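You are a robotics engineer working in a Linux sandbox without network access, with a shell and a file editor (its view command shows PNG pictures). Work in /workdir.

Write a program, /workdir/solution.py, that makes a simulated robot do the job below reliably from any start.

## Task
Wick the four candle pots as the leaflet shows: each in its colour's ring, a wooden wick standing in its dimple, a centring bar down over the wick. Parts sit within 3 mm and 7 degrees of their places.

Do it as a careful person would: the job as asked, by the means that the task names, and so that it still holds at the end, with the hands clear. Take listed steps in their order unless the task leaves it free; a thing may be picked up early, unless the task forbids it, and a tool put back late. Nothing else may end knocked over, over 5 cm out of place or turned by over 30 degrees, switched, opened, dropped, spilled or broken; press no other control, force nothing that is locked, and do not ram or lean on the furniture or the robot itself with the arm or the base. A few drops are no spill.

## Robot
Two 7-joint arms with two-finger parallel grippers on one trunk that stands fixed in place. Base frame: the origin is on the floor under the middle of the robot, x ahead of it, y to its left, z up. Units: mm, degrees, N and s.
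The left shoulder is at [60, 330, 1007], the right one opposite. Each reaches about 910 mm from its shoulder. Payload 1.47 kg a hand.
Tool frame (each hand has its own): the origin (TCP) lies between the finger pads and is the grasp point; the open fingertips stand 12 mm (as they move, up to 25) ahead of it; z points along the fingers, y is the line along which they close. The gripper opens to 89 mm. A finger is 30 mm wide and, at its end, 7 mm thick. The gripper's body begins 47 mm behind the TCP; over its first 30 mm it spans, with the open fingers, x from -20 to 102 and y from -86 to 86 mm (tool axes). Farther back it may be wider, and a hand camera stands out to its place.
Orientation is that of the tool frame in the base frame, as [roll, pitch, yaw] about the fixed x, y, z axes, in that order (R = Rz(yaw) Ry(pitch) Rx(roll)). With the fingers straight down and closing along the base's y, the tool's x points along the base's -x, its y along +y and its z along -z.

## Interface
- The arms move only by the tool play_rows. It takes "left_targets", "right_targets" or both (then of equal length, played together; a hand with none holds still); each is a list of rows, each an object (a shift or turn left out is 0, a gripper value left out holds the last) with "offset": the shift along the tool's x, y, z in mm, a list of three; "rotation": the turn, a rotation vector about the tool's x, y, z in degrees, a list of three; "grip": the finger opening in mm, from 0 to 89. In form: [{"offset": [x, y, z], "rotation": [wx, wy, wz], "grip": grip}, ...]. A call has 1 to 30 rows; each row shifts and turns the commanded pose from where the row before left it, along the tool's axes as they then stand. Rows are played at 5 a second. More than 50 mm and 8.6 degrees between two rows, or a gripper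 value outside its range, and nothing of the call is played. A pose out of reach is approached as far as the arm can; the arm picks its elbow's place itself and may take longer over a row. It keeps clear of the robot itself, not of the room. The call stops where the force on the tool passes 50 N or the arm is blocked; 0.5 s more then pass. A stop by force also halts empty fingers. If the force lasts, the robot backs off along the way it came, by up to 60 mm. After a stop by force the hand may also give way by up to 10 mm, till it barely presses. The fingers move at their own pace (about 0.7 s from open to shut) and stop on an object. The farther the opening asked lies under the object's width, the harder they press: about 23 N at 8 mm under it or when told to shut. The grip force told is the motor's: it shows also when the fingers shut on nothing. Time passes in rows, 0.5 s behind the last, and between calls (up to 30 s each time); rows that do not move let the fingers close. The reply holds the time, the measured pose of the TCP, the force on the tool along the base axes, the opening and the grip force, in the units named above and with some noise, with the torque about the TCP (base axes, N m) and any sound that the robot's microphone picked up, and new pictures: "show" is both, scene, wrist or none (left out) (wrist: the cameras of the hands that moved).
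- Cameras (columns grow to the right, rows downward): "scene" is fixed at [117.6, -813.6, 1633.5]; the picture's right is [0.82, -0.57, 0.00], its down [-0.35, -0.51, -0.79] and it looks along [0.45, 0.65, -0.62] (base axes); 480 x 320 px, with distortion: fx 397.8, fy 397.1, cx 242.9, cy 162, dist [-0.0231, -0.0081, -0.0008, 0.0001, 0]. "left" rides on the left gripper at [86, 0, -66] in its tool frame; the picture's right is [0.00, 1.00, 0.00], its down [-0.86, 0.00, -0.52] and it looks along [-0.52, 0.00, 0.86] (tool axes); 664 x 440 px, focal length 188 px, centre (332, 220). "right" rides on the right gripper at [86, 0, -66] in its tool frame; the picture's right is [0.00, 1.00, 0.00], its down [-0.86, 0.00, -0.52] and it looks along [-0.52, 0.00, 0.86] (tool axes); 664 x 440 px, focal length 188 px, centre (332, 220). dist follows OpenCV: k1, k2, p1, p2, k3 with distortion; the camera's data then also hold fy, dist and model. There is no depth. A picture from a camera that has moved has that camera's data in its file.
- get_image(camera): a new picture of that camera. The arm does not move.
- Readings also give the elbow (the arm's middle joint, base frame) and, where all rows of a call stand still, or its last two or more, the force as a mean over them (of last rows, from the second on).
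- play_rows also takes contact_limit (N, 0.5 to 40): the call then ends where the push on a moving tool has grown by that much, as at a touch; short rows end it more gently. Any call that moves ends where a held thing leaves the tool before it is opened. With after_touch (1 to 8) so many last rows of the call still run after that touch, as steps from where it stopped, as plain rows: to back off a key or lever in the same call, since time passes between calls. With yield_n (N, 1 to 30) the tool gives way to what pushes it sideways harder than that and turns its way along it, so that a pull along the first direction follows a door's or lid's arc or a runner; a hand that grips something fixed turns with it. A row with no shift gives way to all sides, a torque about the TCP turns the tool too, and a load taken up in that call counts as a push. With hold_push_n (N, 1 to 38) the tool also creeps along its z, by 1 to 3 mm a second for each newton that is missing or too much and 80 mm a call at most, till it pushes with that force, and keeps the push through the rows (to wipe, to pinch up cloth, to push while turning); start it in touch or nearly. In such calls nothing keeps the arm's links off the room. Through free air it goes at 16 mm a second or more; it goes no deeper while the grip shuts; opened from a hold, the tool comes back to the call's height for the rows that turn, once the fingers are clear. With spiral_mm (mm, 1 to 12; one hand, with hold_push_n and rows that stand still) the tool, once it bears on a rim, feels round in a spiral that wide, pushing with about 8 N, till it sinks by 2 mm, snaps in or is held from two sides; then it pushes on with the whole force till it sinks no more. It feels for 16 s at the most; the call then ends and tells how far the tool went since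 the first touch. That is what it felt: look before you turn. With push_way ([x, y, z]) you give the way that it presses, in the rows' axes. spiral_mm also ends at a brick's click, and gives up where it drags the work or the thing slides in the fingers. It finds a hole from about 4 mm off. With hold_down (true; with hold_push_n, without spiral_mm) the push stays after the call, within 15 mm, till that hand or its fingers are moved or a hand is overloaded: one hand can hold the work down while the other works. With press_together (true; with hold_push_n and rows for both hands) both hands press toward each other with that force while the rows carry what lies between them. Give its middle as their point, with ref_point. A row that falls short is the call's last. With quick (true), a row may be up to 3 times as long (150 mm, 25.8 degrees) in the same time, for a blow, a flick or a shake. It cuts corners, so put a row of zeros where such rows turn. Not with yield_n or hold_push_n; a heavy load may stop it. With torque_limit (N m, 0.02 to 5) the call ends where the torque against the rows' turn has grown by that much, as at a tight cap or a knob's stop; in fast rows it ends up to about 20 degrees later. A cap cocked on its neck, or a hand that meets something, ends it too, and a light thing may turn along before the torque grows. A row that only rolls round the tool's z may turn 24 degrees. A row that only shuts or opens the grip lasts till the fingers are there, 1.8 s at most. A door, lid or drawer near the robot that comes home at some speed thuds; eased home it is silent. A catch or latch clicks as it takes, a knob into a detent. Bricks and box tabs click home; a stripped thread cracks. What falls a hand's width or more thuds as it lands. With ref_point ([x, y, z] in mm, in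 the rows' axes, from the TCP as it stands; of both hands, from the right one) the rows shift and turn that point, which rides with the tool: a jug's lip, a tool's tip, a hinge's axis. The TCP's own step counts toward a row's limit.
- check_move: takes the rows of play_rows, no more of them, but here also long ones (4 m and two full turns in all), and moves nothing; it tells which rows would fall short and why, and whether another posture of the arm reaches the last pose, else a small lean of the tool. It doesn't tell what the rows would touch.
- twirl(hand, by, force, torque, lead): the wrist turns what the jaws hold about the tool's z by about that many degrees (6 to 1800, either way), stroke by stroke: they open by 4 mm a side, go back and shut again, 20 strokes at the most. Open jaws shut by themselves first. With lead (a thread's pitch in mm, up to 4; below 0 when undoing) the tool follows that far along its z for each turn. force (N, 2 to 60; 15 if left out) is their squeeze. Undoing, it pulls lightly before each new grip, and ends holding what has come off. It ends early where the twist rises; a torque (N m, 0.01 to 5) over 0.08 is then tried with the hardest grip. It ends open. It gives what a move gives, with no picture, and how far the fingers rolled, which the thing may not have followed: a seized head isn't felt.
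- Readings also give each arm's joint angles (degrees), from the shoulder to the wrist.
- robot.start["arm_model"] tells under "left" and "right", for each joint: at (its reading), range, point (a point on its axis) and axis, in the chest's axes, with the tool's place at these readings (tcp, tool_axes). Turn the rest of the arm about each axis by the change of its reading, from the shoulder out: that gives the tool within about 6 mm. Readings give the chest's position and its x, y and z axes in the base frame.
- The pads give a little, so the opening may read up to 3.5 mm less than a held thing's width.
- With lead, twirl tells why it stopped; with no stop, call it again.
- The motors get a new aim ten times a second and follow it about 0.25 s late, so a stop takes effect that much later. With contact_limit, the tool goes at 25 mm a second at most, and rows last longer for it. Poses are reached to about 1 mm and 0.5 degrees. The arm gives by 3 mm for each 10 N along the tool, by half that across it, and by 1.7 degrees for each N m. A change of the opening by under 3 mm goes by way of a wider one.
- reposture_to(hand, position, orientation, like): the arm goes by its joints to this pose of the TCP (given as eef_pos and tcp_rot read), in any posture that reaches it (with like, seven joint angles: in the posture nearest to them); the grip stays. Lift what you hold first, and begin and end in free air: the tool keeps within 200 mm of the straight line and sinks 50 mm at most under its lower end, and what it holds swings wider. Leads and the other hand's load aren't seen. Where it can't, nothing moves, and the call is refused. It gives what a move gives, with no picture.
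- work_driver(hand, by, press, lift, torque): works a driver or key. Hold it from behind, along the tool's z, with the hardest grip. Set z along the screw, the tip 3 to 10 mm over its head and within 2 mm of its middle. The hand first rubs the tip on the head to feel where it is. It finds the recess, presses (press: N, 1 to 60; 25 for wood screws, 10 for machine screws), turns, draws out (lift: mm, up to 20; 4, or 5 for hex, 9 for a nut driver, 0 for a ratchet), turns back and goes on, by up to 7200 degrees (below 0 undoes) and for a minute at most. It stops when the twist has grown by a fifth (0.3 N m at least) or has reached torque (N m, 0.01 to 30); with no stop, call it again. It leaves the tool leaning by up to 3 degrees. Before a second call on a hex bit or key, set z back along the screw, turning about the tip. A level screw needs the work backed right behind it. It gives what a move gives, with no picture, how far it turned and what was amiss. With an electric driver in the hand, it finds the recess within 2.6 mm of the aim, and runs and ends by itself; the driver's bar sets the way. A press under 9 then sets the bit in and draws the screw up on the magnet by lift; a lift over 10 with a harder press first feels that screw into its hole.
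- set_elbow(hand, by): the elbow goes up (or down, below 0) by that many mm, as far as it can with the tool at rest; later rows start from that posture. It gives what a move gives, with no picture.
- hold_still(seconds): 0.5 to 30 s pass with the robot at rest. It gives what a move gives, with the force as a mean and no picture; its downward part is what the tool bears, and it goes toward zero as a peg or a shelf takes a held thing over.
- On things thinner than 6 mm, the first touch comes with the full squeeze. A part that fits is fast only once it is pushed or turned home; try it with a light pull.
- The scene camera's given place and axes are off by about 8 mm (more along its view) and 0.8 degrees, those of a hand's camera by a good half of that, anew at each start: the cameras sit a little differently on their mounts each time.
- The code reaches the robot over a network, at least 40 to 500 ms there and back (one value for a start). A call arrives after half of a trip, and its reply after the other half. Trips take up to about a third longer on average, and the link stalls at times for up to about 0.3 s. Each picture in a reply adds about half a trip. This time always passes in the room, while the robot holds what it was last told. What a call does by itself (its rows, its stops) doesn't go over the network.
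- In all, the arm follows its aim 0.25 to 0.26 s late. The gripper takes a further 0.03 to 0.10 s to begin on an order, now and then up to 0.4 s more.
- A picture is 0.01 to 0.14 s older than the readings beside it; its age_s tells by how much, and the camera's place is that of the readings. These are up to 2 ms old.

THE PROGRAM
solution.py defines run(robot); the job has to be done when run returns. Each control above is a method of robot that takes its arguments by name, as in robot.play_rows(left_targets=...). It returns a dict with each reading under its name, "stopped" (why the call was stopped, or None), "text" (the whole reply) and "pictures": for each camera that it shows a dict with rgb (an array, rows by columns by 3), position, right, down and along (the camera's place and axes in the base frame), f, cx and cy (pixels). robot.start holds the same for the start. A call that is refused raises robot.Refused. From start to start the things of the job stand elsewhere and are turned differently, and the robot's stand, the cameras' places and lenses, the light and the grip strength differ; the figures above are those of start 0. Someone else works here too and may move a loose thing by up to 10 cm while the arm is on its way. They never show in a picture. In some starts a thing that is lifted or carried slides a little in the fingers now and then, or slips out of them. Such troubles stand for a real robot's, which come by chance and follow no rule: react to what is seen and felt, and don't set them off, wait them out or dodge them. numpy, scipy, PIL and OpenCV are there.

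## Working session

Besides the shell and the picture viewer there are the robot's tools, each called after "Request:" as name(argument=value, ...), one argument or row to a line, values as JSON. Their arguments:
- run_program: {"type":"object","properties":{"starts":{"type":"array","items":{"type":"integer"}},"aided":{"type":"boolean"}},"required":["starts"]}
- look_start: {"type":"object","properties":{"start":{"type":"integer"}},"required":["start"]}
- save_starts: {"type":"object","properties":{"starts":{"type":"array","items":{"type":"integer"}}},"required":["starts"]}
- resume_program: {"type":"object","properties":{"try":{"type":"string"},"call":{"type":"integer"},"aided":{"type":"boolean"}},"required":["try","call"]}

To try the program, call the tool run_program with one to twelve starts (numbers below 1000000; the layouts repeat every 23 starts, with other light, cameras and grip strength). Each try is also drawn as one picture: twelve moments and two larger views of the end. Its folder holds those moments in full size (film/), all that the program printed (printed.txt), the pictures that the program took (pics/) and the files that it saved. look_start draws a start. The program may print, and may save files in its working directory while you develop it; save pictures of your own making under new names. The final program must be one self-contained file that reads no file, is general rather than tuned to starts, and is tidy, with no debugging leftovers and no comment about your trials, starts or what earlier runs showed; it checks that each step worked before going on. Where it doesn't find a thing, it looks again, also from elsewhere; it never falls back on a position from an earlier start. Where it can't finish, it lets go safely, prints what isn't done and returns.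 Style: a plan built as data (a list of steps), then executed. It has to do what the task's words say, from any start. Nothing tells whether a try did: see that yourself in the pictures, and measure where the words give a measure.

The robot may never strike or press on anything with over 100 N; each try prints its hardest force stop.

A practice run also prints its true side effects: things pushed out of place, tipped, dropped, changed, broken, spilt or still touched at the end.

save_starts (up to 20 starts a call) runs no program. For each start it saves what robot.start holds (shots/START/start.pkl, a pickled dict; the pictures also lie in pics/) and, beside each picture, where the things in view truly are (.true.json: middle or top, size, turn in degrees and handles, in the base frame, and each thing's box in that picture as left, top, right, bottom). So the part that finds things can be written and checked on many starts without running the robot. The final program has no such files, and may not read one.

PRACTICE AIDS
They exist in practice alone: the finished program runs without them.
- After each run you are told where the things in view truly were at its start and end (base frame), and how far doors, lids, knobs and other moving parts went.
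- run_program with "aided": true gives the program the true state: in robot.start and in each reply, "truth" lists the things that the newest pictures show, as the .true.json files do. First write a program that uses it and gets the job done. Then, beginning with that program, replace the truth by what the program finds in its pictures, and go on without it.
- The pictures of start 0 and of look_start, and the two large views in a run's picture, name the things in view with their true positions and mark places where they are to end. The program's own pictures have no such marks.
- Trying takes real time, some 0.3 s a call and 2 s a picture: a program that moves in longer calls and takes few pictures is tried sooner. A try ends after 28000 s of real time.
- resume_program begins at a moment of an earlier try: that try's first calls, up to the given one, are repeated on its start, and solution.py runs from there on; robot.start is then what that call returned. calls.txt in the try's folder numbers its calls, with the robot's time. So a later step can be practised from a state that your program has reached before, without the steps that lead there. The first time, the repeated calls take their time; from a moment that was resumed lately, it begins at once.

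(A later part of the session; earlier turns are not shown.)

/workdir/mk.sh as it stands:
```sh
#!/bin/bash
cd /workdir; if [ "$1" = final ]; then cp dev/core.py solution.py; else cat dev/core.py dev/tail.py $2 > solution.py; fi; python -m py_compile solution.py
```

```bash
cd /workdir && sed -n 520,1100p dev/core.py
```

```text
    """The best way to set down at a site a part that lies so in the hand, or None."""
    options, hover = [], part.kind.hover if site.seat else 15
    in_hand = frame(held.turn[:, 2], Y).T
    for axis, closing in itertools.product(site.axes, site.closings):
        turn, level_turn = (frame(z, closing) @ in_hand for z in (axis, site.axes[0]))
        pivot = UP * part.kind.height / 2
        pose, level = (Pose(site.place + site.axes[0] * pivot[2] - t @ (held @ pivot), t) for t in (turn, level_turn))
        threaded = bool(site.seat) and part.kind.name == "bar"
        value = merit(arm, pose, width + LET_GO, relief, 8 if threaded else hover) - 0.5 * angle(axis, site.axes[0])
        if value == -np.inf:
            continue
        # A bar that is far out goes onto its wick with the hand turned to the front, and is then swung in line.
        for twist in range(0, 91 if threaded else 1, 5):
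            entry = level.turned(-UP * twist * np.sign(arm.heading(turn)), site.place).shifted(UP * hover)
            if arm.stretch(entry) <= REACH - 4 * threaded:
                options.append(Release(value - 0.02 * twist, site, entry, pose))
                break
    return max(options, key=lambda option: option.merit, default=None)


# ------------------------------------------------------------------------------------------ moving

class Arm:
    def __init__(self, robot, side):
        self.robot, self.side, self.sign = robot, side, 1 if side == "right" else -1
        self.shoulder = np.add(robot.start["chest position"], robot.start["arm_model"][side]["point"][0])
        self.mount = self.wood = None        # the camera's calibration
        self.part = self.held = None         # what it holds, and how that lies in the hand
        self.width = 0
        self.read(robot.start)

    def read(self, reply):
        turn = Rotation.from_euler("xyz", reply[f"{self.side}_tcp_rot"], degrees=True).as_matrix()
        self.pose, self.opening = Pose(reply[f"{self.side}_eef_pos"], turn), reply[f"{self.side}_gripper_width"]
        self.force = np.array(reply.get(f"{self.side}_mean force", reply[f"{self.side}_wrist_force"]))
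        self.reply = reply

    def heading(self, turn):
        """The hand's heading, unwound the way this wrist can turn."""
        return ((np.degrees(np.arctan2(turn[0, 1], -turn[1, 1])) * self.sign + 165) % 360 - 165) * self.sign

    def stretch(self, hand):
        """How far the arm must extend for a hand pose."""
        z = hand.turn[:, 2]
        wrist = hand.place - 247 * z - self.shoulder
        return np.hypot(wrist @ z, np.linalg.norm(wrist - (wrist @ z) * z) - 76)

    def within_reach(self, hand):
        back = normed((self.shoulder - hand.place) * [1, 1, 0])
        for _ in range(100):
            if self.stretch(hand) > REACH:
                hand = hand.shifted(4 * back)
        return hand

    def path(self, start, end, pace=36):
        """Poses along a straight way for the hand, or for what it holds."""
        pivot = self.held @ self.part.shape.middle if self.part else np.zeros(3)
        h0, h1 = self.heading(start.turn), self.heading(end.turn)
        first = rot(-UP * h0) @ start.turn
        tilt, way = rotvec(rot(-UP * h1) @ end.turn @ first.T), end @ pivot - start @ pivot
        count = int(np.ceil(max(np.linalg.norm(way) / pace, np.linalg.norm(abs(tilt) + UP * abs(h1 - h0)) / 8, 1)))
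        turns = [(t, rot(UP * (h0 + (h1 - h0) * t)) @ rot(tilt * t) @ first) for t in np.linspace(0, 1, count + 1)]
        return [Pose(start @ pivot + way * t - turn @ pivot, turn) for t, turn in turns]

    def play(self, rows, **options):
        self.read(self.robot.play_rows(**{f"{self.side}_targets": rows}, **options))
        if self.part and self.opening < self.width - 4.5:
            raise Setback(f"the {self.part.name} slipped out of the fingers")

    def move(self, hand, grip=None, guard=None, pace=36):
        """Go to a pose. With a guard (N), go gently and tell whether a touch ended the move."""
        poses = self.path(self.pose, hand, 4 if guard else pace)
        steps = [a.inverse() @ b for a, b in zip(poses, poses[1:])]
        rows = [{"offset": step.place.tolist(), "rotation": rotvec(step.turn).tolist()} for step in steps]
        if grip is not None:
            rows[0]["grip"] = float(grip)
        for k in range(0, len(rows), 30):
            self.play(rows[k:k + 30], **({"contact_limit": guard} if guard else {}))
            if self.reply["stopped"]:
                break
        off = self.pose.inverse() @ hand
        arrived = np.linalg.norm(off.place) < 6 and np.linalg.norm(rotvec(off.turn)) < 4
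        if not arrived and not (guard and self.reply["stopped"]):
            raise Setback(f"the {self.side} arm fell short: {self.reply['stopped']}")
        return bool(self.reply["stopped"])

    def aim(self, hand):
        """Correct the small error that a move leaves."""
        for _ in range(3):
            if level_distance(self.pose.place, hand.place) > 0.5 or abs(self.pose.place[2] - hand.place[2]) > 1.5:
                self.move(hand)

    def set_fingers(self, opening):
        self.play([{"grip": float(opening)}, {"offset": [0, 0, 0]}])

    def look(self):
        self.play([{"offset": [0, 0, 0]}] * 2, show="wrist")
        view = View(self.reply["pictures"][self.side], self.pose, self.opening)
        if self.mount is not None:
            view.mount(self.mount)
            view.analyse(self.wood)
        return view

    def travel(self, hand, height=TRAVEL_HEIGHT, grip=None):
        """Up to a height, across, and down to a pose."""
        if self.pose.place[2] < height - 3:
            self.move(self.within_reach(self.pose.at_height(height)))
        if hand.place[2] < height - 3:
            self.move(self.within_reach(hand.at_height(height)), grip)
        self.move(hand, grip)


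# ----------------------------------------------------------------------------------------- the job

class Job:
    def __init__(self, robot):
        self.robot = robot
        self.right, self.left = Arm(robot, "right"), Arm(robot, "left")
        self.arm = self.right                # the arm that is over the counter
        self.rack = Part("rack", rack_shape())
        wick, bar = wick_shape(), bar_shape()
        self.parts = [part for colour in COLOURS
                      for part in (Part("pot", pot_shape(colour), colour), Part("wick", wick), Part("bar", bar))]
        self.clutter = np.zeros((0, 3))      # points on top of the things that are no part of the job
        self.seated = {}                     # (kind, colour) -> part

    def relief(self, *without):
        things = [part for part in [self.rack] + self.parts if part.pose and part not in without]
        return Relief([part.pose @ part.shape.body for part in things] + [self.clutter])

    def relief_at(self, site, part):
        """What the hand must keep off at a site; with a bar, the fingertips dip into the pot."""
        return self.relief(part, part.kind.name == "bar" and self.seated.get(("pot", site.seat)))

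    def withdraw(self):
        for pose in WAY_OUT[self.arm.side]:
            self.arm.travel(hand_pose(*pose))

    def use(self, arm):
        if arm is not self.arm:
            self.withdraw()
            self.arm = arm
            for pose in WAY_OUT[arm.side][-2::-1]:
                arm.move(hand_pose(*pose))
        if arm.mount is None:
            self.overview()

    # Finding things.

    def views_from(self, poses):
        arm, views = self.arm, []
        height = TRAVEL_HEIGHT + (arm.part.kind.height if arm.part else 0)
        for pose in poses:
            arm.travel(arm.within_reach(pose.at_height(max(height, pose.place[2]))), height, None if arm.part else 89)
            views.append(arm.look())
        return views

    def overview(self, shift=0):
        """Views of the whole work area; the first ones of a camera also calibrate it."""
        arm = self.arm
        views = self.views_from([hand_pose(*pose).shifted(shift) for pose in SURVEY[arm.side]])
        if arm.mount is None:
            arm.mount, arm.wood = mount_error(views), np.median([view.usual_chroma() for view in views], 0)
            for view in views:
                view.analyse(arm.wood)
        return views

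    def views_round(self, place, offsets=((-70, -55), (-30, 0), (-70, 55))):
        x, y = np.clip(place[:2], (520, -600), (780, 220))
        heading = 15 * self.arm.sign
        return self.views_from([hand_pose(x, y, 0, heading, 30).shifted(rot(UP * heading) @ [a, b, 0]) for a, b in offsets])

    def identify(self, part, views, area, rests=1, heights=(0,), count=12):
        """Give the part, and its like that are not yet found, the best matches that no known part explains."""
        shape, like = part.shape, [other for other in self.parts if other is not part and other.shape is part.shape]
        fits = [fit for (turn, yaws), z in itertools.product(part.kind.rests[:rests], heights)
                for fit in shape.search(views, area, turn, yaws, COUNTER + z, count)]

        def unexplained():
            known = [other.middle for other in like + [part] if not other.doubted]
            return sorted((fit for fit in fits if all(np.linalg.norm(fit.pose @ shape.middle - k) > 14 for k in known)),
                          key=lambda fit: -fit.score)

        if rests > 1:
            askew = [shape.fit(fit.pose, views, (8, 8, 8), (20, 20, 10)) for fit in unexplained()[:5]]
            fits += [fit._replace(edge=fit.edge - 0.04) for fit in askew]
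        for wanted in [part] + [other for other in like if not other.pose]:
            for fit in unexplained():
                if fit.edge > part.kind.edge + 0.06 and fit.colour > 0.4:
                    self.update(wanted, fit.pose)
                    break
        return not part.doubted

    def update(self, part, pose):
        if part is self.rack and part.pose:
            for rider in self.seated.values():
                rider.pose = pose @ part.pose.inverse() @ rider.pose
        part.pose, part.doubted = pose, False

    def find(self, part):
        """Look for a part round where it was last, then all over the counter."""
        rests, part.doubted = len(part.kind.rests), True
        for offsets in (((-70, -55), (-30, 0), (-70, 55)), ((-20, 70), (-100, 0), (-20, -70))) if part.pose else ():
            middle = part.middle
            views, area = self.views_round(middle, offsets), (middle[:2] - 140, middle[:2] + 140)
            if self.identify(part, views, area, rests, (0,) if part is self.rack else (0, 18, 62), 5):
                return
        if not self.arm.part:
            self.use(self.right)
        if not self.identify(part, self.overview(np.array([15, -35, 10])), WORK_AREA, rests):
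            raise Setback(f"the {part.name} is nowhere to be seen")

    def map_clutter(self, views):
        """Take as clutter, 75 mm high, every patch past which no view sees wood and that no part explains."""
        xs, ys = np.arange(600, 900, Relief.CELL), np.arange(-680, 380, Relief.CELL)
        self.clutter = self.clutter[:0]
        spots, relief = grid(xs, ys, [COUNTER + 36]), self.relief()
        away = np.array([level_distance(spots, view.camera.place) + 1000 * (1 - view.free[view.pixels(spots)])
                         for view in views])
        steep = away < away.min(0) + 80
        bare = np.any(steep & [view.bare[view.pixels(spots)] for view in views], 0)
        covered = (away.min(0) < 1000) & ~bare & (relief.maps[-1][relief.cells(spots)] == COUNTER)
        covered = cv2.morphologyEx(covered.reshape(len(xs), -1).astype("u1"), cv2.MORPH_OPEN, np.ones((21, 21)))
        self.clutter = spots[covered.ravel() > 0] + UP * 39

    def survey(self):
        self.left.move(hand_pose(*WAY_OUT["left"][-1]))
        for shift in ((0, 0, 0), (20, 40, 15), (-20, -40, 0)):
            try:
                views = self.overview(np.array(shift))
            except Setback as setback:
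                print(f"  {setback}")
                continue
            complete = all([self.identify(part, views, WORK_AREA) for part in [self.rack] + self.parts if part.doubted])
            self.map_clutter(views)
            if complete:
                break
        return not self.rack.doubted

    # Choosing how to handle a part.

    def seat_site(self, part, colour):
        ring = self.rack.pose @ ring_place(colour)
        under = ring if part.kind.name == "pot" else self.seated["pot", colour].top
        place = np.array([*under[:2], COUNTER + part.kind.seat])
        if part.kind.name != "bar":
            return Site(place, [UP], ring_points(1, 0, 36), colour)
        along, across = self.rack.pose.turn[:, 0], self.rack.pose.turn[:, 1]
        axes = [rot(along * roll) @ UP for roll in (0, -2, 2, -4, 4, -6, 6, -8, 8)]
        return Site(place, axes, [across, -across], colour)

    def spare_sites(self, part, turn):
        """Bare places near the robot for a part to rest with this turn, the nearest first."""
        relief, sites = self.relief(part), []
        closings = ring_points(1, 0, 24) if turn[2, 2] > 0.9 else [Y, -Y]
        for x, y in sorted(grid(range(550, 660, 25), range(-480, 90, 25)), key=lambda xy: level_distance(xy, part.middle[:2])):
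            room = np.vstack([ring_points(r, COUNTER + 2, 24) for r in (0, 14, 28, 42)]) + [x, y, 0]
            if relief.margin(room) >= 15:
                sites.append(Site(part.shape.resting(turn, x, y).place, [turn[:, 2]], closings, None))
        return sites[:3] + sites[3::5]

    def ranked_grips(self, arm, part, refused):
        """The grips that this arm can use, the best first; those already tried rank lower."""
        everything, others, grips = self.relief(), self.relief(part), []
        for pose, width in part.grips():
            value = merit(arm, pose, open_for(width), others, 50)
            if value > -np.inf and everything.margin(pose @ hand_points(open_for(width))):
                lean = np.degrees(np.arcsin(pose.turn[2, 0]))
                tried = sum(abs(pose.turn - turn).max() < 0.15 for turn in refused)
                grips.append(Grip(value - 0.12 * abs(lean - part.kind.lean) - 3 * (width > 70) - tried, arm, pose, width))
        return sorted(grips, key=lambda grip: -grip.merit)

    def choose(self, part, colour, refused):
        """A grip and a site: the seat if one move can reach it, else a rest that leads towards it."""
        grips = {arm: self.ranked_grips(arm, part, refused) for arm in (self.right, self.left)}
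        seat = [self.seat_site(part, colour)] if part.pose.tilt < 45 else []
        upright, lying = (self.spare_sites(part, turn) for turn, _ in part.kind.rests[:2])
        for sites, arm in ((seat, self.right), *itertools.product((upright, lying), grips)):
            for site in sites:
                options, holds, relief = [], set(), self.relief_at(site, part)
                for grip in grips[arm]:
                    held = part.held_by(grip.pose)
                    hold = (grip.width, *held.turn[:, 2].round(2))
                    if hold not in holds and not (site.seat and grip.width > 70):
                        holds.add(hold)
                        release = best_release(arm, part, held, grip.width, site, relief)
                        options += [(grip.merit + release.merit, grip)] if release else []
                if options:
                    return max(options, key=lambda option: option[0])[1], site
        raise Setback(f"there is no way to take the {part.name} as it lies")

    # Handling.

    def confirm(self, part, view, reach=10):
        """Measure a resting part anew in a view; tell how far that is from where it was believed to be."""
        spin = 8 if part.kind.name in ("bar", "rack") or part.pose.tilt > 45 else 0
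        fit = part.shape.fit(part.pose, [view], (reach, reach, 0), (0, 0, spin), stiffness=0.02)
        if fit.edge < part.kind.edge:
            part.doubted = True
            raise Setback(f"the {part.name} is not where it was")
        moved = np.linalg.norm(fit.pose @ part.shape.skin - part.pose @ part.shape.skin, axis=1).max()
        self.update(part, fit.pose)
        return moved

    def pick(self, part, grip):
        arm, relative = grip.arm, part.pose.inverse() @ grip.pose
        self.use(arm)
        arm.travel(grip.pose.shifted(UP * 45 - 10 * unit(arm.heading(grip.pose.turn))), grip=open_for(grip.width))
        if all(self.confirm(part, arm.look()) > 2.5 for _ in range(3)):
            raise Setback(f"the {part.name} does not keep still")
        hand = part.pose @ relative
        arm.move(hand.shifted(UP * 32))
        arm.aim(hand.shifted(UP * 32))
        if arm.move(hand, guard=4) and arm.pose.place[2] > hand.place[2] + 2:
            part.doubted = True
            raise Setback(f"the hand met something on the way to the {part.name}")
        believed = part.pose
        if self.confirm(part, arm.look()) > 4:
            raise Setback(f"the {part.name} has shifted")
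        part.pose, part.doubted = believed, True
        arm.set_fingers(max(grip.width - 9, 0))
        if abs(arm.opening - grip.width) > 4:
            raise Setback(f"the fingers did not close on the {part.name}")
        arm.part, arm.held, arm.width = part, part.held_by(arm.pose), grip.width
        arm.move(arm.pose.shifted(UP * 20), pace=10)

    def check_hold(self, view):
        """Measure how the part lies in the fingers; tell whether it has slid."""
        arm = self.arm
        shape, pose, axes = arm.part.shape, arm.pose @ arm.held, frame(UP, arm.pose.turn[:, 1])
        pad = arm.held.inverse() @ (UP * 18)
        kept = shape.fit(pose, [view], (1.2, 0, 0), axes=axes, stiffness=0.01)
        slid = shape.fit(pose, [view], (14, 0.5, 14), (0, 25, 0), axes, pad, 0.03)
        has_slid = slid.score > kept.score + 0.06
        arm.held = arm.pose.inverse() @ (slid if has_slid else kept).pose
        return has_slid

    def carry(self, hand):
        """Take the held part to a hand pose, just high enough to pass over what is on the way."""
        arm = self.arm
        relief, start = self.relief(arm.part), arm.pose.at_height(hand.place[2])
        points = np.vstack([hand_points(arm.width), arm.held @ arm.part.shape.body[::23]])
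        lift = max(relief.lift(pose @ points) for pose in arm.path(start, hand, 12))
        arm.travel(hand, max(hand.place[2] + max(lift + 8, 0), min(arm.pose.place[2], hand.place[2] + 60)))

    def sight_seat(self, colour, view):
        """Measure anew what the held part is to sit on."""
        kind = self.arm.part.kind.name
        believed = self.rack.pose
        try:
            if self.confirm(self.rack, view) > 4:
                raise Setback("the rack has shifted")
            self.update(self.rack, believed)
        except Setback as setback:
            print(f"  {setback}")
            self.find(self.rack)
            return False
        if kind == "wick":
            self.confirm(self.seated["pot", colour], view, 3)
        return True

    def lower(self, release):
        """Bring the held part down from over its site until it bears; tell whether it got all the way."""
        arm, part, site = self.arm, self.arm.part, release.site
        entry, hand = release.entry, release.pose
        if site.seat and part.kind.name == "bar":
            entry = entry.shifted((self.seated["wick", site.seat].top - site.place) * [1, 1, 0])
        arm.move(entry)
        arm.aim(entry)
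        above = hand.place[2] + (9 if part.kind.name == "bar" else 11)
        if arm.move(entry.at_height(above), guard=3) or arm.move(hand.at_height(above), guard=4):
            return False
        arm.aim(hand.at_height(above))
        for _ in range(4):
            arm.move(arm.pose.at_height(hand.place[2] - 5), guard=3)
            if arm.pose.place[2] < hand.place[2] + 1.5:
                break
            arm.read(self.robot.hold_still(seconds=0.5))
            sideways = arm.force * [1, 1, 0]
            arm.move(arm.pose.shifted(UP + sideways * 0.8 / max(np.linalg.norm(sideways), 1)))
        return arm.pose.place[2] < hand.place[2] + part.kind.slack

    def set_down(self, site):
        """Carry the held part to a site and let go of it there; tell whether that could be done."""
        arm, part = self.arm, self.arm.part

        def plan():
            now = self.seat_site(part, site.seat) if site.seat else site
            return best_release(arm, part, arm.held, arm.width, now, self.relief_at(now, part))

        touches = 0
        for _ in range(6):
            release = plan()
            if not release or touches == 3:
                break
            self.carry(release.entry)
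            view = arm.look()
            if self.check_hold(view):
                print(f"  the {part.name} slid in the fingers")
                continue
            if site.seat and not self.sight_seat(site.seat, view) or not (release := plan()):
                continue
            if self.lower(release):
                self.let_go()
                arm.move(arm.within_reach(arm.pose.shifted(UP * 12)))
                arm.move(arm.within_reach(release.entry.at_height(max(release.entry.place[2], arm.pose.place[2] + 18))))
                return True
            print(f"  the {part.name} touched too early")
            touches += 1
            arm.move(release.entry.at_height(arm.pose.place[2] + 2))
            arm.move(release.entry)
        return False

    def let_go(self):
        arm = self.arm
        arm.part.pose, arm.part, arm.held = arm.pose @ arm.held, None, None
        arm.set_fingers(arm.width + LET_GO)

    def put_aside(self):
        """Rest the held part on a bare place."""
        part = self.arm.part
        part.pose = self.arm.pose @ self.arm.held
        for turn, _ in part.kind.rests:
            if any(self.set_down(site) for site in self.spare_sites(part, turn)):
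                return
        raise Setback(f"there is no place to put the {part.name} down")

    def misfit(self, part, colour, views):
        """Measure a part at its seat: what is wrong with it, or None."""
        site, name = self.seat_site(part, colour), part.kind.name
        seat = Pose(site.place, self.rack.pose.turn)
        shift, spin = {"pot": ((6, 6, 8), (12, 12, 0)), "wick": ((3, 3, 3), (14, 14, 0)), "bar": ((6, 6, 8), (12, 12, 14))}[name]
        fit = part.shape.fit(seat, views, shift, spin, seat.turn, np.zeros(3), 0.02)
        if fit.edge < part.kind.edge:
            return "is not seen at its place"
        self.update(part, fit.pose)
        off = part.top - seat @ (UP * part.kind.height)
        turned = angle(fit.pose.turn[:, 0], seat.turn[:, 0]) if name == "bar" else 0
        if np.hypot(*off[:2]) > (4 if name == "wick" else 2.7) or off[2] > 2.7 or max(fit.pose.tilt, turned) > 5.5:
            return f"is off by {off.round(1)} mm, tilted by {fit.pose.tilt:.0f} and turned by {turned:.0f} degrees"
        return None

    def seat(self, kind, colour):
        """Bring a part to its seat and see that it sits there."""
        below = {"wick": "pot", "bar": "wick"}.get(kind)
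        if below and (below, colour) not in self.seated:
            return False
        ring = self.rack.pose @ ring_place(colour)
        part = min((part for part in self.parts if part.kind.name == kind and part.colour in (None, colour)
                    and part not in self.seated.values()),
                   key=lambda part: level_distance(part.middle, ring) if part.pose else np.inf)
        refused = []
        for _ in range(ATTEMPTS):
            try:
                for lost in (thing for thing in (self.rack, part) if thing.doubted):
                    self.find(lost)
                grip, site = self.choose(part, colour, refused)
                refused.append(grip.pose.turn)
                self.pick(part, grip)
                if not self.set_down(site):
                    self.put_aside()
                elif site.seat:
                    views = [self.arm.look()] + self.views_round(site.place, [(-55, 30)])
                    trouble = self.misfit(part, colour, views)
                    if not trouble:
                        self.seated[kind, colour] = part
                        return True
                    print(f"  the {part.name} {trouble}")
            except (Setback, self.robot.Refused) as setback:
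                print(f"  {setback}")
                self.recover()
        return False

    def recover(self):
        """Get the hand empty and clear after a setback."""
        arm = self.arm
        try:
            if arm.part and arm.opening < arm.width - 4.5:
                arm.part.pose, arm.part = arm.pose @ arm.held, None
            elif arm.part:
                self.put_aside()
            elif arm.opening < 80:
                arm.set_fingers(arm.opening + LET_GO)
            arm.move(arm.within_reach(arm.pose.at_height(max(arm.pose.place[2], TRAVEL_HEIGHT))))
        except (Setback, self.robot.Refused) as setback:
            print(f"  {setback}")

    def inspect(self):
        """Look the rack over once more."""
        good = True
        for colour in COLOURS:
            views = self.views_round(self.rack.pose @ ring_place(colour), [(-55, -25), (-55, 25)])
            for kind in ("pot", "wick", "bar"):
                part = self.seated.get((kind, colour))
                trouble = self.misfit(part, colour, views) if part else "is missing"
                if trouble:
                    print(f"  at the {colour} ring the {kind} {trouble}")
                    good = False
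        return good


def run(robot):
    job, undone = Job(robot), []
    for action, *arguments in PLAN:
        step = " ".join([action, *arguments])
        try:
            done = getattr(job, action)(*arguments)
        except (Setback, robot.Refused) as setback:
            print(f"  {setback}")
            job.recover()
            done = False
        print(f"{step}: {'done' if done else 'NOT done'}")
        if not done:
            undone.append(step)
            if job.rack.pose is None:
                break
    job.withdraw()
    print("Not done: " + ", ".join(undone) if undone else "All four pots are wicked.")
```

```bash
cd /workdir && cat dev/tail.py; ls runs dev
```

```text
# ======================= debug tail (never in the final file)
import pickle as _pk, traceback as _tb
np.set_printoptions(suppress=True, precision=1, linewidth=200)
_log = open("log.txt", "w"); _D = {"n": 0, "calls": 0, "T": []}
def _L(*a): print(*a, file=_log, flush=True)
_print = print
def print(*a, **k):
    if "file" in k: return _print(*a, **k)
    _print(*a, file=_log, flush=True)
    if not str(a[0]).endswith(": done"): _print("[%d]" % _D["calls"], *a)
_read = Arm.read
def _r(self, reply):
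    _read(self, reply); _D["calls"] += reply is not self.robot.start
    if reply.get("truth"): _D["T"] = reply["truth"]
    extra = [l for l in reply.get("text", "").split("\n") if l and not l.startswith(("left_", "right_", "time", "chest", "stopped", "pictures", "right joints", "left joints", "truth"))]
    s = ""
    if self.part and reply.get("truth"):
        ts = [t for t in reply["truth"] if self.part.kind.name in t["name"] and "tilt" in t]
        if ts:
            c = self.pose @ self.held @ (UP * self.part.kind.height / 2)
            t = min(ts, key=lambda t: np.linalg.norm(t["centre"] - c)); s = "heldErr %s tilt %s" % (t["centre"] - c, t["tilt"])
    _L("   #%d %s t%.1f" % (_D["calls"], self.side[0], reply["time"]), self.pose.place, "h%.0f l%.0f w%.1f" % (self.heading(self.pose.turn), np.degrees(np.arcsin(self.pose.turn[2, 0])), self.opening), "F", self.force, "st%.0f" % self.stretch(self.pose), (reply.get("stopped") or "")[:90], s, extra or "", reply["left_elbow"] if self.side == "left" else "")
    if any("lean" in e or "sound" in e for e in extra): _print("[%d]" % _D["calls"], extra)
Arm.read = _r
_look = Arm.look
def _lk(self):
    v = _look(self)
    _pk.dump(dict(pic={k: x for k, x in self.reply["pictures"][self.side].items()}, place=self.pose.place, turn=self.pose.turn, opening=self.opening, mount=self.mount, wood=self.wood, truth=self.reply.get("truth"), call=_D["calls"], side=self.side,
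                  held=(self.part.name, self.held.place, self.held.turn) if self.part else None), open("v%04d.pkl" % _D["calls"], "wb"))
    return v
Arm.look = _lk
_fit = Shape.fit
def _f(self, pose, views, shift, spin=(0, 0, 0), *a, **k):
    r = _fit(self, pose, views, shift, spin, *a, **k)
    who = _tb.extract_stack(limit=2)[0].name
    if who != "search": _L("     fit", who, HUES[self.hue[0]] if len(set(self.hue)) == 1 else "rack", len(views), r.pose.place, "d", r.pose @ self.middle - pose @ self.middle, rotvec(r.pose.turn @ pose.turn.T), "e%.2f c%.2f" % (r.edge, r.colour))
    return r
Shape.fit = _f
_choose = Job.choose
def _c(self, part, colour, refused):
    g, s = _choose(self, part, colour, refused)
    _L("  choose", part.name, part.pose.place, "tilt %.0f" % part.pose.tilt, g.arm.side, "h%.0f l%.0f w%d m%.1f" % (g.arm.heading(g.pose.turn), np.degrees(np.arcsin(g.pose.turn[2, 0])), g.width, g.merit), "->", s.place, s.seat)
    if not s.seat: _print("[%d]" % _D["calls"], "relay", part.name, g.arm.side, "tilt %.0f" % part.pose.tilt)
    return g, s
Job.choose = _c
_update = Job.update
def _u(self, part, pose):
    if part.doubted: _L("     found", part.name, pose.place, "tilt %.0f" % pose.tilt)
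    _update(self, part, pose)
Job.update = _u
dev:
a.txt
aided.py
b.txt
base.py
cal0.py
col.py
core.py
geo0.py
geo1.py
load.py
mont.py
mounts.pkl
mounts_free.pkl
p0.py
plan0.py
reach.py
see.py
t1.py
t2.py
t3.py
t4.py
t5.py
t6.py
t7.py
t8.py
tail.py
wall.py

runs:
003_start8
004_start0
005_start0
006_start0
007_start0
008_start12
008_start15
008_start2
008_start21
008_start5
008_start7
```

```bash
cd /workdir && ./mk.sh
```

```text
(no output)
```

Request:
run_program(
  starts=[12,16,17,4,15,7],
  aided=true,
)

```text
start 12: the program ran to its end; ended at 640 s after 445 calls; force stops 0; side effects: none; picture: runs/009_start12/film.png
truly, at the start (base frame, mm): pouring rack middle [699.0, -164.0, 920.0], turned -76.0 degrees; pink candle pot middle [699.0, -395.0, 935.0], turned -121.0 degrees; wooden wick middle [580.0, 25.0, 946.0], turned -63.0 degrees; centring bar middle [563.0, 88.0, 917.0], turned 2.0 degrees; yellow candle pot middle [623.0, -518.0, 935.0], turned -93.0 degrees; wooden wick middle [539.0, -49.0, 946.0], turned -77.0 degrees; centring bar middle [654.0, 197.0, 917.0], turned -19.0 degrees; green candle pot middle [720.0, -524.0, 935.0], turned -76.0 degrees; wooden wick middle [578.0, -157.0, 946.0], turned -83.0 degrees; centring bar middle [778.0, 72.0, 917.0], turned 7.0 degrees; blue candle pot middle [564.0, -385.0, 935.0], turned -79.0 degrees; wooden wick middle [570.0, -207.0, 946.0], turned -104.0 degrees; centring bar middle [619.0, 137.0, 917.0], turned -1.0 degrees
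truly, at the end (base frame, mm): pouring rack middle [699.0, -164.0, 920.0], turned -76.0 degrees; pink candle pot middle [674.0, -47.0, 947.0], turned -113.0 degrees; wooden wick middle [674.0, -47.0, 963.0], turned -64.0 degrees; centring bar middle [693.0, -124.0, 974.0], turned 104.0 degrees; yellow candle pot middle [693.0, -124.0, 947.0], turned -121.0 degrees; wooden wick middle [733.0, -279.0, 963.0], turned -77.0 degrees; centring bar middle [654.0, 197.0, 917.0], turned -19.0 degrees; green candle pot middle [714.0, -202.0, 947.0], turned -106.0 degrees; wooden wick middle [693.0, -123.0, 963.0], turned -83.0 degrees; centring bar middle [673.0, -47.0, 974.0], turned 104.0 degrees; blue candle pot middle [733.0, -279.0, 947.0], turned -104.0 degrees; wooden wick middle [714.0, -202.0, 963.0], turned -103.0 degrees; centring bar middle [619.0, 137.0, 917.0], turned -1.0 degrees
truly, parts that move: top wax counter drawer slides from 0 (shut) to 475 (open) mm: 0 at the start, 0 to 0 on the way, 0 at the end
[22]   the pink pot is not where it was
[41]   the pink pot slid in the fingers
[66]   the yellow pot slid in the fingers
[93]   the green pot slid in the fingers
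[126]   the rack is not where it was
[136]   the rack is not where it was
[146]   the rack is not where it was
[156]   the blue pot slid in the fingers
[274]   the right arm fell short: None
[277]   the right arm fell short: None
[291]   the right arm fell short: None
[294]   the bar slid in the fingers
[381]   the right arm fell short: None
[384]   the right arm fell short: None
[387]   the right arm fell short: None
[390]   the right arm fell short: None
[393]   the right arm fell short: None
[396]   the right arm fell short: None
[399]   the right arm fell short: None
[402]   the right arm fell short: None
[404] seat bar green: NOT done
[405]   the right arm fell short: None
[408]   the right arm fell short: None
[411]   the right arm fell short: None
[414]   the right arm fell short: None
[417]   the right arm fell short: None
[420]   the right arm fell short: None
[423]   the right arm fell short: None
[426]   the right arm fell short: None
[428] seat bar blue: NOT done
[432]   at the pink ring the pot is not seen at its place
[440]   at the green ring the bar is missing
[444]   at the blue ring the bar is missing
[444] inspect: NOT done
[445] Not done: seat bar green, seat bar blue, inspect

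start 16: the program ran to its end; ended at 1723 s after 1002 calls; force stops 0; side effects: none; picture: runs/009_start16/film.png
truly, at the start (base frame, mm): pouring rack middle [687.0, -156.0, 920.0], turned -102.0 degrees; pink candle pot middle [744.0, -393.0, 935.0], turned -84.0 degrees; wooden wick middle [554.0, 14.0, 946.0], turned -74.0 degrees; centring bar middle [576.0, 69.0, 917.0], turned -7.0 degrees; yellow candle pot middle [612.0, -496.0, 935.0], turned -82.0 degrees; wooden wick middle [563.0, -99.0, 946.0], turned -113.0 degrees; centring bar middle [668.0, 189.0, 917.0], turned 0.0 degrees; green candle pot middle [700.0, -519.0, 935.0], turned -106.0 degrees; wooden wick middle [533.0, -164.0, 946.0], turned -77.0 degrees; centring bar middle [762.0, 89.0, 917.0], turned -5.0 degrees; blue candle pot middle [556.0, -317.0, 935.0], turned -73.0 degrees; wooden wick middle [563.0, -212.0, 946.0], turned -94.0 degrees; centring bar middle [617.0, 126.0, 917.0], turned -33.0 degrees
truly, at the end (base frame, mm): pouring rack middle [687.0, -156.0, 920.0], turned -102.0 degrees; pink candle pot middle [716.0, -40.0, 947.0], turned -75.0 degrees; wooden wick middle [665.0, -274.0, 963.0], turned -73.0 degrees; centring bar middle [700.0, -117.0, 974.0], turned 78.0 degrees; yellow candle pot middle [700.0, -117.0, 947.0], turned -82.0 degrees; wooden wick middle [716.0, -40.0, 963.0], turned -114.0 degrees; centring bar middle [668.0, 189.0, 917.0], turned 0.0 degrees; green candle pot middle [683.0, -196.0, 947.0], turned -106.0 degrees; wooden wick middle [682.0, -196.0, 963.0], turned -77.0 degrees; centring bar middle [715.0, -40.0, 974.0], turned 78.0 degrees; blue candle pot middle [666.0, -274.0, 947.0], turned -72.0 degrees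; wooden wick middle [701.0, -117.0, 963.0], turned -94.0 degrees; centring bar middle [628.0, 24.0, 917.0], turned 15.0 degrees
truly, parts that move: top wax counter drawer slides from 0 (shut) to 475 (open) mm: 0 at the start, 0 to 0 on the way, 0 at the end
[20]   the right arm fell short: None
[59]   the yellow pot slid in the fingers
[89]   the green pot slid in the fingers
[116]   the blue pot slid in the fingers
[236]   the hand met something on the way to the bar
[259]   the rack is not where it was
[290]   the rack is nowhere to be seen
[293]   the bar slid in the fingers
[333]   the rack has shifted
[364]   the rack is nowhere to be seen
[403]   the bar slid in the fingers
[433]   the bar slid in the fingers
[460]   the rack is not where it was
[491]   the rack is nowhere to be seen
[536]   the rack is nowhere to be seen
[567]   the rack is nowhere to be seen
[598]   the rack is nowhere to be seen
[629]   the rack is nowhere to be seen
[660]   the rack is nowhere to be seen
[691]   the rack is nowhere to be seen
[722]   the rack is nowhere to be seen
[723] seat bar green: NOT done
[753]   the rack is nowhere to be seen
[784]   the rack is nowhere to be seen
[815]   the rack is nowhere to be seen
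[846]   the rack is nowhere to be seen
[877]   the rack is nowhere to be seen
[908]   the rack is nowhere to be seen
[939]   the rack is nowhere to be seen
[983]   the bar is not where it was
[985] seat bar blue: NOT done
[989]   at the pink ring the pot is not seen at its place
[989]   at the pink ring the wick is not seen at its place
[997]   at the green ring the bar is missing
[1001]   at the blue ring the bar is missing
[1001] inspect: NOT done
[1002] Not done: seat bar green, seat bar blue, inspect

start 17: the program ran to its end; ended at 902 s after 542 calls; force stops 0; side effects: none; picture: runs/009_start17/film.png
truly, at the start (base frame, mm): pouring rack middle [694.0, -171.0, 920.0], turned -104.0 degrees; pink candle pot middle [736.0, -389.0, 935.0], turned -91.0 degrees; wooden wick middle [526.0, -49.0, 946.0], turned -82.0 degrees; centring bar middle [542.0, 75.0, 917.0], turned 7.0 degrees; yellow candle pot middle [605.0, -472.0, 935.0], turned -89.0 degrees; wooden wick middle [571.0, -42.0, 946.0], turned -70.0 degrees; centring bar middle [548.0, 122.0, 917.0], turned -4.0 degrees; green candle pot middle [705.0, -473.0, 935.0], turned -86.0 degrees; wooden wick middle [560.0, -108.0, 946.0], turned -78.0 degrees; centring bar middle [738.0, 73.0, 917.0], turned -29.0 degrees; blue candle pot middle [533.0, -376.0, 935.0], turned -99.0 degrees; wooden wick middle [555.0, -274.0, 946.0], turned -124.0 degrees; centring bar middle [635.0, 74.0, 917.0], turned -14.0 degrees
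truly, at the end (base frame, mm): pouring rack middle [694.0, -171.0, 920.0], turned -104.0 degrees; pink candle pot middle [728.0, -55.0, 947.0], turned -91.0 degrees; wooden wick middle [669.0, -290.0, 963.0], turned -83.0 degrees; centring bar middle [689.0, -211.0, 974.0], turned 76.0 degrees; yellow candle pot middle [707.0, -133.0, 947.0], turned -89.0 degrees; wooden wick middle [728.0, -56.0, 963.0], turned -69.0 degrees; centring bar middle [669.0, -290.0, 974.0], turned 76.0 degrees; green candle pot middle [690.0, -211.0, 947.0], turned -86.0 degrees; wooden wick middle [707.0, -134.0, 963.0], turned -78.0 degrees; centring bar middle [727.0, -55.0, 974.0], turned 76.0 degrees; blue candle pot middle [669.0, -289.0, 947.0], turned -90.0 degrees; wooden wick middle [689.0, -212.0, 963.0], turned -124.0 degrees; centring bar middle [706.0, -133.0, 974.0], turned 77.0 degrees
truly, parts that move: top wax counter drawer slides from 0 (shut) to 475 (open) mm: 0 at the start, 0 to 0 on the way, 0 at the end
[155]   the rack is not where it was
[165]   the rack is not where it was
[175]   the rack is not where it was
[185]   the rack is not where it was
[324]   the rack is not where it was
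[355]   the rack is nowhere to be seen
[358]   the bar slid in the fingers
[453]   the bar slid in the fingers
[495]   the bar slid in the fingers
[529]   at the pink ring the wick is not seen at its place
[533]   at the yellow ring the wick is not seen at its place
[537]   at the green ring the pot is not seen at its place
[541]   at the blue ring the pot is not seen at its place
[541]   at the blue ring the wick is not seen at its place
[541] inspect: NOT done
[542] Not done: inspect

start 4: the program ran to its end; ended at 2025 s after 1268 calls; force stops 0; side effects: none; picture: runs/009_start4/film.png
truly, at the start (base frame, mm): pouring rack middle [663.0, -158.0, 920.0], turned -85.0 degrees; pink candle pot middle [776.0, -397.0, 935.0], turned -115.0 degrees; wooden wick middle [521.0, -79.0, 946.0], turned -124.0 degrees; centring bar middle [571.0, 70.0, 917.0], turned 9.0 degrees; yellow candle pot middle [615.0, -517.0, 935.0], turned -115.0 degrees; wooden wick middle [569.0, -56.0, 946.0], turned -104.0 degrees; centring bar middle [600.0, 192.0, 917.0], turned -8.0 degrees; green candle pot middle [706.0, -490.0, 935.0], turned -69.0 degrees; wooden wick middle [561.0, -150.0, 946.0], turned -86.0 degrees; centring bar middle [670.0, 82.0, 917.0], turned -18.0 degrees; blue candle pot middle [562.0, -415.0, 935.0], turned -91.0 degrees; wooden wick middle [562.0, -239.0, 946.0], turned -109.0 degrees; centring bar middle [769.0, 62.0, 917.0], turned -32.0 degrees
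truly, at the end (base frame, mm): pouring rack middle [663.0, -158.0, 920.0], turned -85.0 degrees; pink candle pot middle [658.0, -38.0, 947.0], turned -115.0 degrees; wooden wick middle [677.0, -278.0, 963.0], turned -124.0 degrees; centring bar middle [671.0, -197.0, 974.0], turned 95.0 degrees; yellow candle pot middle [664.0, -117.0, 947.0], turned -95.0 degrees; wooden wick middle [658.0, -38.0, 963.0], turned -103.0 degrees; centring bar middle [651.0, 69.0, 917.0], turned 0.0 degrees; green candle pot middle [671.0, -197.0, 947.0], turned -48.0 degrees; wooden wick middle [664.0, -117.0, 963.0], turned -87.0 degrees; centring bar middle [657.0, -38.0, 974.0], turned 95.0 degrees; blue candle pot middle [677.0, -278.0, 947.0], turned -54.0 degrees; wooden wick middle [671.0, -198.0, 963.0], turned -94.0 degrees; centring bar middle [664.0, -117.0, 974.0], turned 95.0 degrees
truly, parts that move: top wax counter drawer slides from 0 (shut) to 475 (open) mm: 0 at the start, 0 to 0 on the way, 0 at the end
[106]   the blue pot slid in the fingers
[110]   the rack is not where it was
[120]   the blue pot slid in the fingers
[124]   the rack is not where it was
[134]   the blue pot slid in the fingers
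[137]   the blue pot slid in the fingers
[167]   the rack is not where it was
[177]   the rack is not where it was
[187]   the rack is not where it was
[197]   the rack is not where it was
[207]   the rack is not where it was
[217]   the blue pot slid in the fingers
[250]   the rack is not where it was
[401] relay bar right tilt 0
[416]   the bar slid in the fingers
[450]   the bar slid in the fingers
[454]   the rack is not where it was
[485]   the rack is nowhere to be seen
[488]   the bar slid in the fingers
[546]   the bar is not where it was
[566]   the bar slid in the fingers
[569]   the rack is not where it was
[600]   the rack is nowhere to be seen
[662]   the bar slid in the fingers
[666]   the rack is not where it was
[697]   the rack is nowhere to be seen
[764]   the rack is not where it was
[795]   the rack is nowhere to be seen
[798]   the bar slid in the fingers
[862]   the rack is not where it was
[893]   the rack is nowhere to be seen
[982]   the rack is not where it was
[1013]   the rack is nowhere to be seen
[1016]   the bar slid in the fingers
[1064]   the rack is nowhere to be seen
[1095]   the rack is nowhere to be seen
[1126]   the rack is nowhere to be seen
[1157]   the rack is nowhere to be seen
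[1188]   the rack is nowhere to be seen
[1219]   the rack is nowhere to be seen
[1250]   the rack is nowhere to be seen
[1251] seat bar blue: NOT done
[1255]   at the pink ring the pot is not seen at its place
[1255]   at the pink ring the wick is not seen at its place
[1259]   at the yellow ring the wick is not seen at its place
[1263]   at the green ring the pot is not seen at its place
[1263]   at the green ring the wick is not seen at its place
[1267]   at the blue ring the bar is missing
[1267] inspect: NOT done
[1268] Not done: seat bar blue, inspect

start 15: the program ran to its end; ended at 2093 s after 1103 calls; force stops 0; side effects: none; picture: runs/009_start15/film.png
truly, at the start (base frame, mm): pouring rack middle [717.0, -147.0, 920.0], turned -85.0 degrees; pink candle pot middle [704.0, -412.0, 935.0], turned -88.0 degrees; wooden wick middle [605.0, -30.0, 946.0], turned -58.0 degrees; centring bar middle [554.0, 31.0, 917.0], turned -3.0 degrees; yellow candle pot middle [608.0, -521.0, 935.0], turned -128.0 degrees; wooden wick middle [532.0, -99.0, 946.0], turned -76.0 degrees; centring bar middle [542.0, 103.0, 917.0], turned 26.0 degrees; green candle pot middle [716.0, -500.0, 935.0], turned -109.0 degrees; wooden wick middle [581.0, -78.0, 946.0], turned -116.0 degrees; centring bar middle [677.0, 81.0, 917.0], turned -19.0 degrees; blue candle pot middle [545.0, -291.0, 935.0], turned -73.0 degrees; wooden wick middle [564.0, -168.0, 946.0], turned -59.0 degrees; centring bar middle [638.0, 139.0, 917.0], turned 2.0 degrees
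truly, at the end (base frame, mm): pouring rack middle [717.0, -147.0, 920.0], turned -85.0 degrees; pink candle pot middle [709.0, -27.0, 947.0], turned -88.0 degrees; wooden wick middle [709.0, -27.0, 963.0], turned -58.0 degrees; centring bar middle [625.0, 70.0, 917.0], turned 15.0 degrees; yellow candle pot middle [717.0, -107.0, 947.0], turned -108.0 degrees; wooden wick middle [733.0, -267.0, 963.0], turned -76.0 degrees; centring bar middle [542.0, 103.0, 917.0], turned 26.0 degrees; green candle pot middle [725.0, -187.0, 947.0], turned -80.0 degrees; wooden wick middle [717.0, -107.0, 963.0], turned -117.0 degrees; centring bar middle [725.0, -187.0, 974.0], turned 95.0 degrees; blue candle pot middle [733.0, -267.0, 947.0], turned -53.0 degrees; wooden wick middle [725.0, -187.0, 963.0], turned -61.0 degrees; centring bar middle [638.0, 139.0, 917.0], turned 2.0 degrees
truly, parts that move: top wax counter drawer slides from 0 (shut) to 475 (open) mm: 0 at the start, 0 to 0 on the way, 0 at the end
[118]   the rack is not where it was
[128]   the rack is not where it was
[263]   the rack is not where it was
[294]   the rack is nowhere to be seen
[338]   the rack is nowhere to be seen
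[369]   the rack is nowhere to be seen
[400]   the rack is nowhere to be seen
[431]   the rack is nowhere to be seen
[462]   the rack is nowhere to be seen
[493]   the rack is nowhere to be seen
[524]   the rack is nowhere to be seen
[525] seat bar pink: NOT done
[555]   the rack is nowhere to be seen
[586]   the rack is nowhere to be seen
[617]   the rack is nowhere to be seen
[648]   the rack is nowhere to be seen
[679]   the rack is nowhere to be seen
[710]   the rack is nowhere to be seen
[741]   the rack is nowhere to be seen
[772]   the rack is nowhere to be seen
[773] seat bar yellow: NOT done
[824]   the rack is not where it was
[855]   the rack is nowhere to be seen
[898]   the rack is nowhere to be seen
[929]   the rack is nowhere to be seen
[960]   the rack is nowhere to be seen
[992]   the rack is nowhere to be seen
[1023]   the rack is nowhere to be seen
[1054]   the rack is nowhere to be seen
[1085]   the rack is nowhere to be seen
[1086] seat bar blue: NOT done
[1090]   at the pink ring the bar is missing
[1094]   at the yellow ring the bar is missing
[1098]   at the green ring the pot is not seen at its place
[1102]   at the blue ring the bar is missing
[1102] inspect: NOT done
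[1103] Not done: seat bar pink, seat bar yellow, seat bar blue, inspect

start 7: the program ran to its end; ended at 976 s after 591 calls; force stops 0; side effects: none; picture: runs/009_start7/film.png
truly, at the start (base frame, mm): pouring rack middle [721.0, -154.0, 920.0], turned -63.0 degrees; pink candle pot middle [753.0, -404.0, 935.0], turned -81.0 degrees; wooden wick middle [565.0, -28.0, 946.0], turned -80.0 degrees; centring bar middle [555.0, 50.0, 917.0], turned 6.0 degrees; yellow candle pot middle [618.0, -499.0, 935.0], turned -79.0 degrees; wooden wick middle [569.0, -80.0, 946.0], turned -78.0 degrees; centring bar middle [635.0, 195.0, 917.0], turned 24.0 degrees; green candle pot middle [698.0, -521.0, 935.0], turned -82.0 degrees; wooden wick middle [525.0, -211.0, 946.0], turned -100.0 degrees; centring bar middle [670.0, 58.0, 917.0], turned 10.0 degrees; blue candle pot middle [628.0, -407.0, 935.0], turned -81.0 degrees; wooden wick middle [542.0, -255.0, 946.0], turned -86.0 degrees; centring bar middle [578.0, 116.0, 917.0], turned 20.0 degrees
truly, at the end (base frame, mm): pouring rack middle [721.0, -154.0, 920.0], turned -63.0 degrees; pink candle pot middle [670.0, -45.0, 947.0], turned -80.0 degrees; wooden wick middle [670.0, -45.0, 963.0], turned -79.0 degrees; centring bar middle [705.0, -117.0, 974.0], turned -64.0 degrees; yellow candle pot middle [707.0, -116.0, 947.0], turned -99.0 degrees; wooden wick middle [706.0, -116.0, 963.0], turned -78.0 degrees; centring bar middle [650.0, 71.0, 917.0], turned 15.0 degrees; green candle pot middle [743.0, -187.0, 947.0], turned -102.0 degrees; wooden wick middle [779.0, -259.0, 963.0], turned -100.0 degrees; centring bar middle [670.0, -45.0, 974.0], turned -63.0 degrees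; blue candle pot middle [779.0, -259.0, 947.0], turned -111.0 degrees; wooden wick middle [743.0, -188.0, 963.0], turned -87.0 degrees; centring bar middle [743.0, -188.0, 974.0], turned -63.0 degrees
truly, parts that move: top wax counter drawer slides from 0 (shut) to 475 (open) mm: 0 at the start, 0 to 0 on the way, 0 at the end
[307]   the bar slid in the fingers
[311]   the bar slid in the fingers
[315]   the rack is not where it was
[346]   the rack is nowhere to be seen
[387]   the rack is nowhere to be seen
[418]   the rack is nowhere to be seen
[449]   the rack is nowhere to be seen
[480]   the rack is nowhere to be seen
[511]   the rack is nowhere to be seen
[542]   the rack is nowhere to be seen
[573]   the rack is nowhere to be seen
[574] seat bar blue: NOT done
[578]   at the pink ring the pot is not seen at its place
[578]   at the pink ring the wick is not seen at its place
[578]   at the pink ring the bar is off by [-0.6 -1.2  0.7] mm, tilted by 6 and turned by 0 degrees
[582]   at the yellow ring the wick is not seen at its place
[586]   at the green ring the pot is not seen at its place
[590]   at the blue ring the bar is missing
[590] inspect: NOT done
[591] Not done: seat bar blue, inspect
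```

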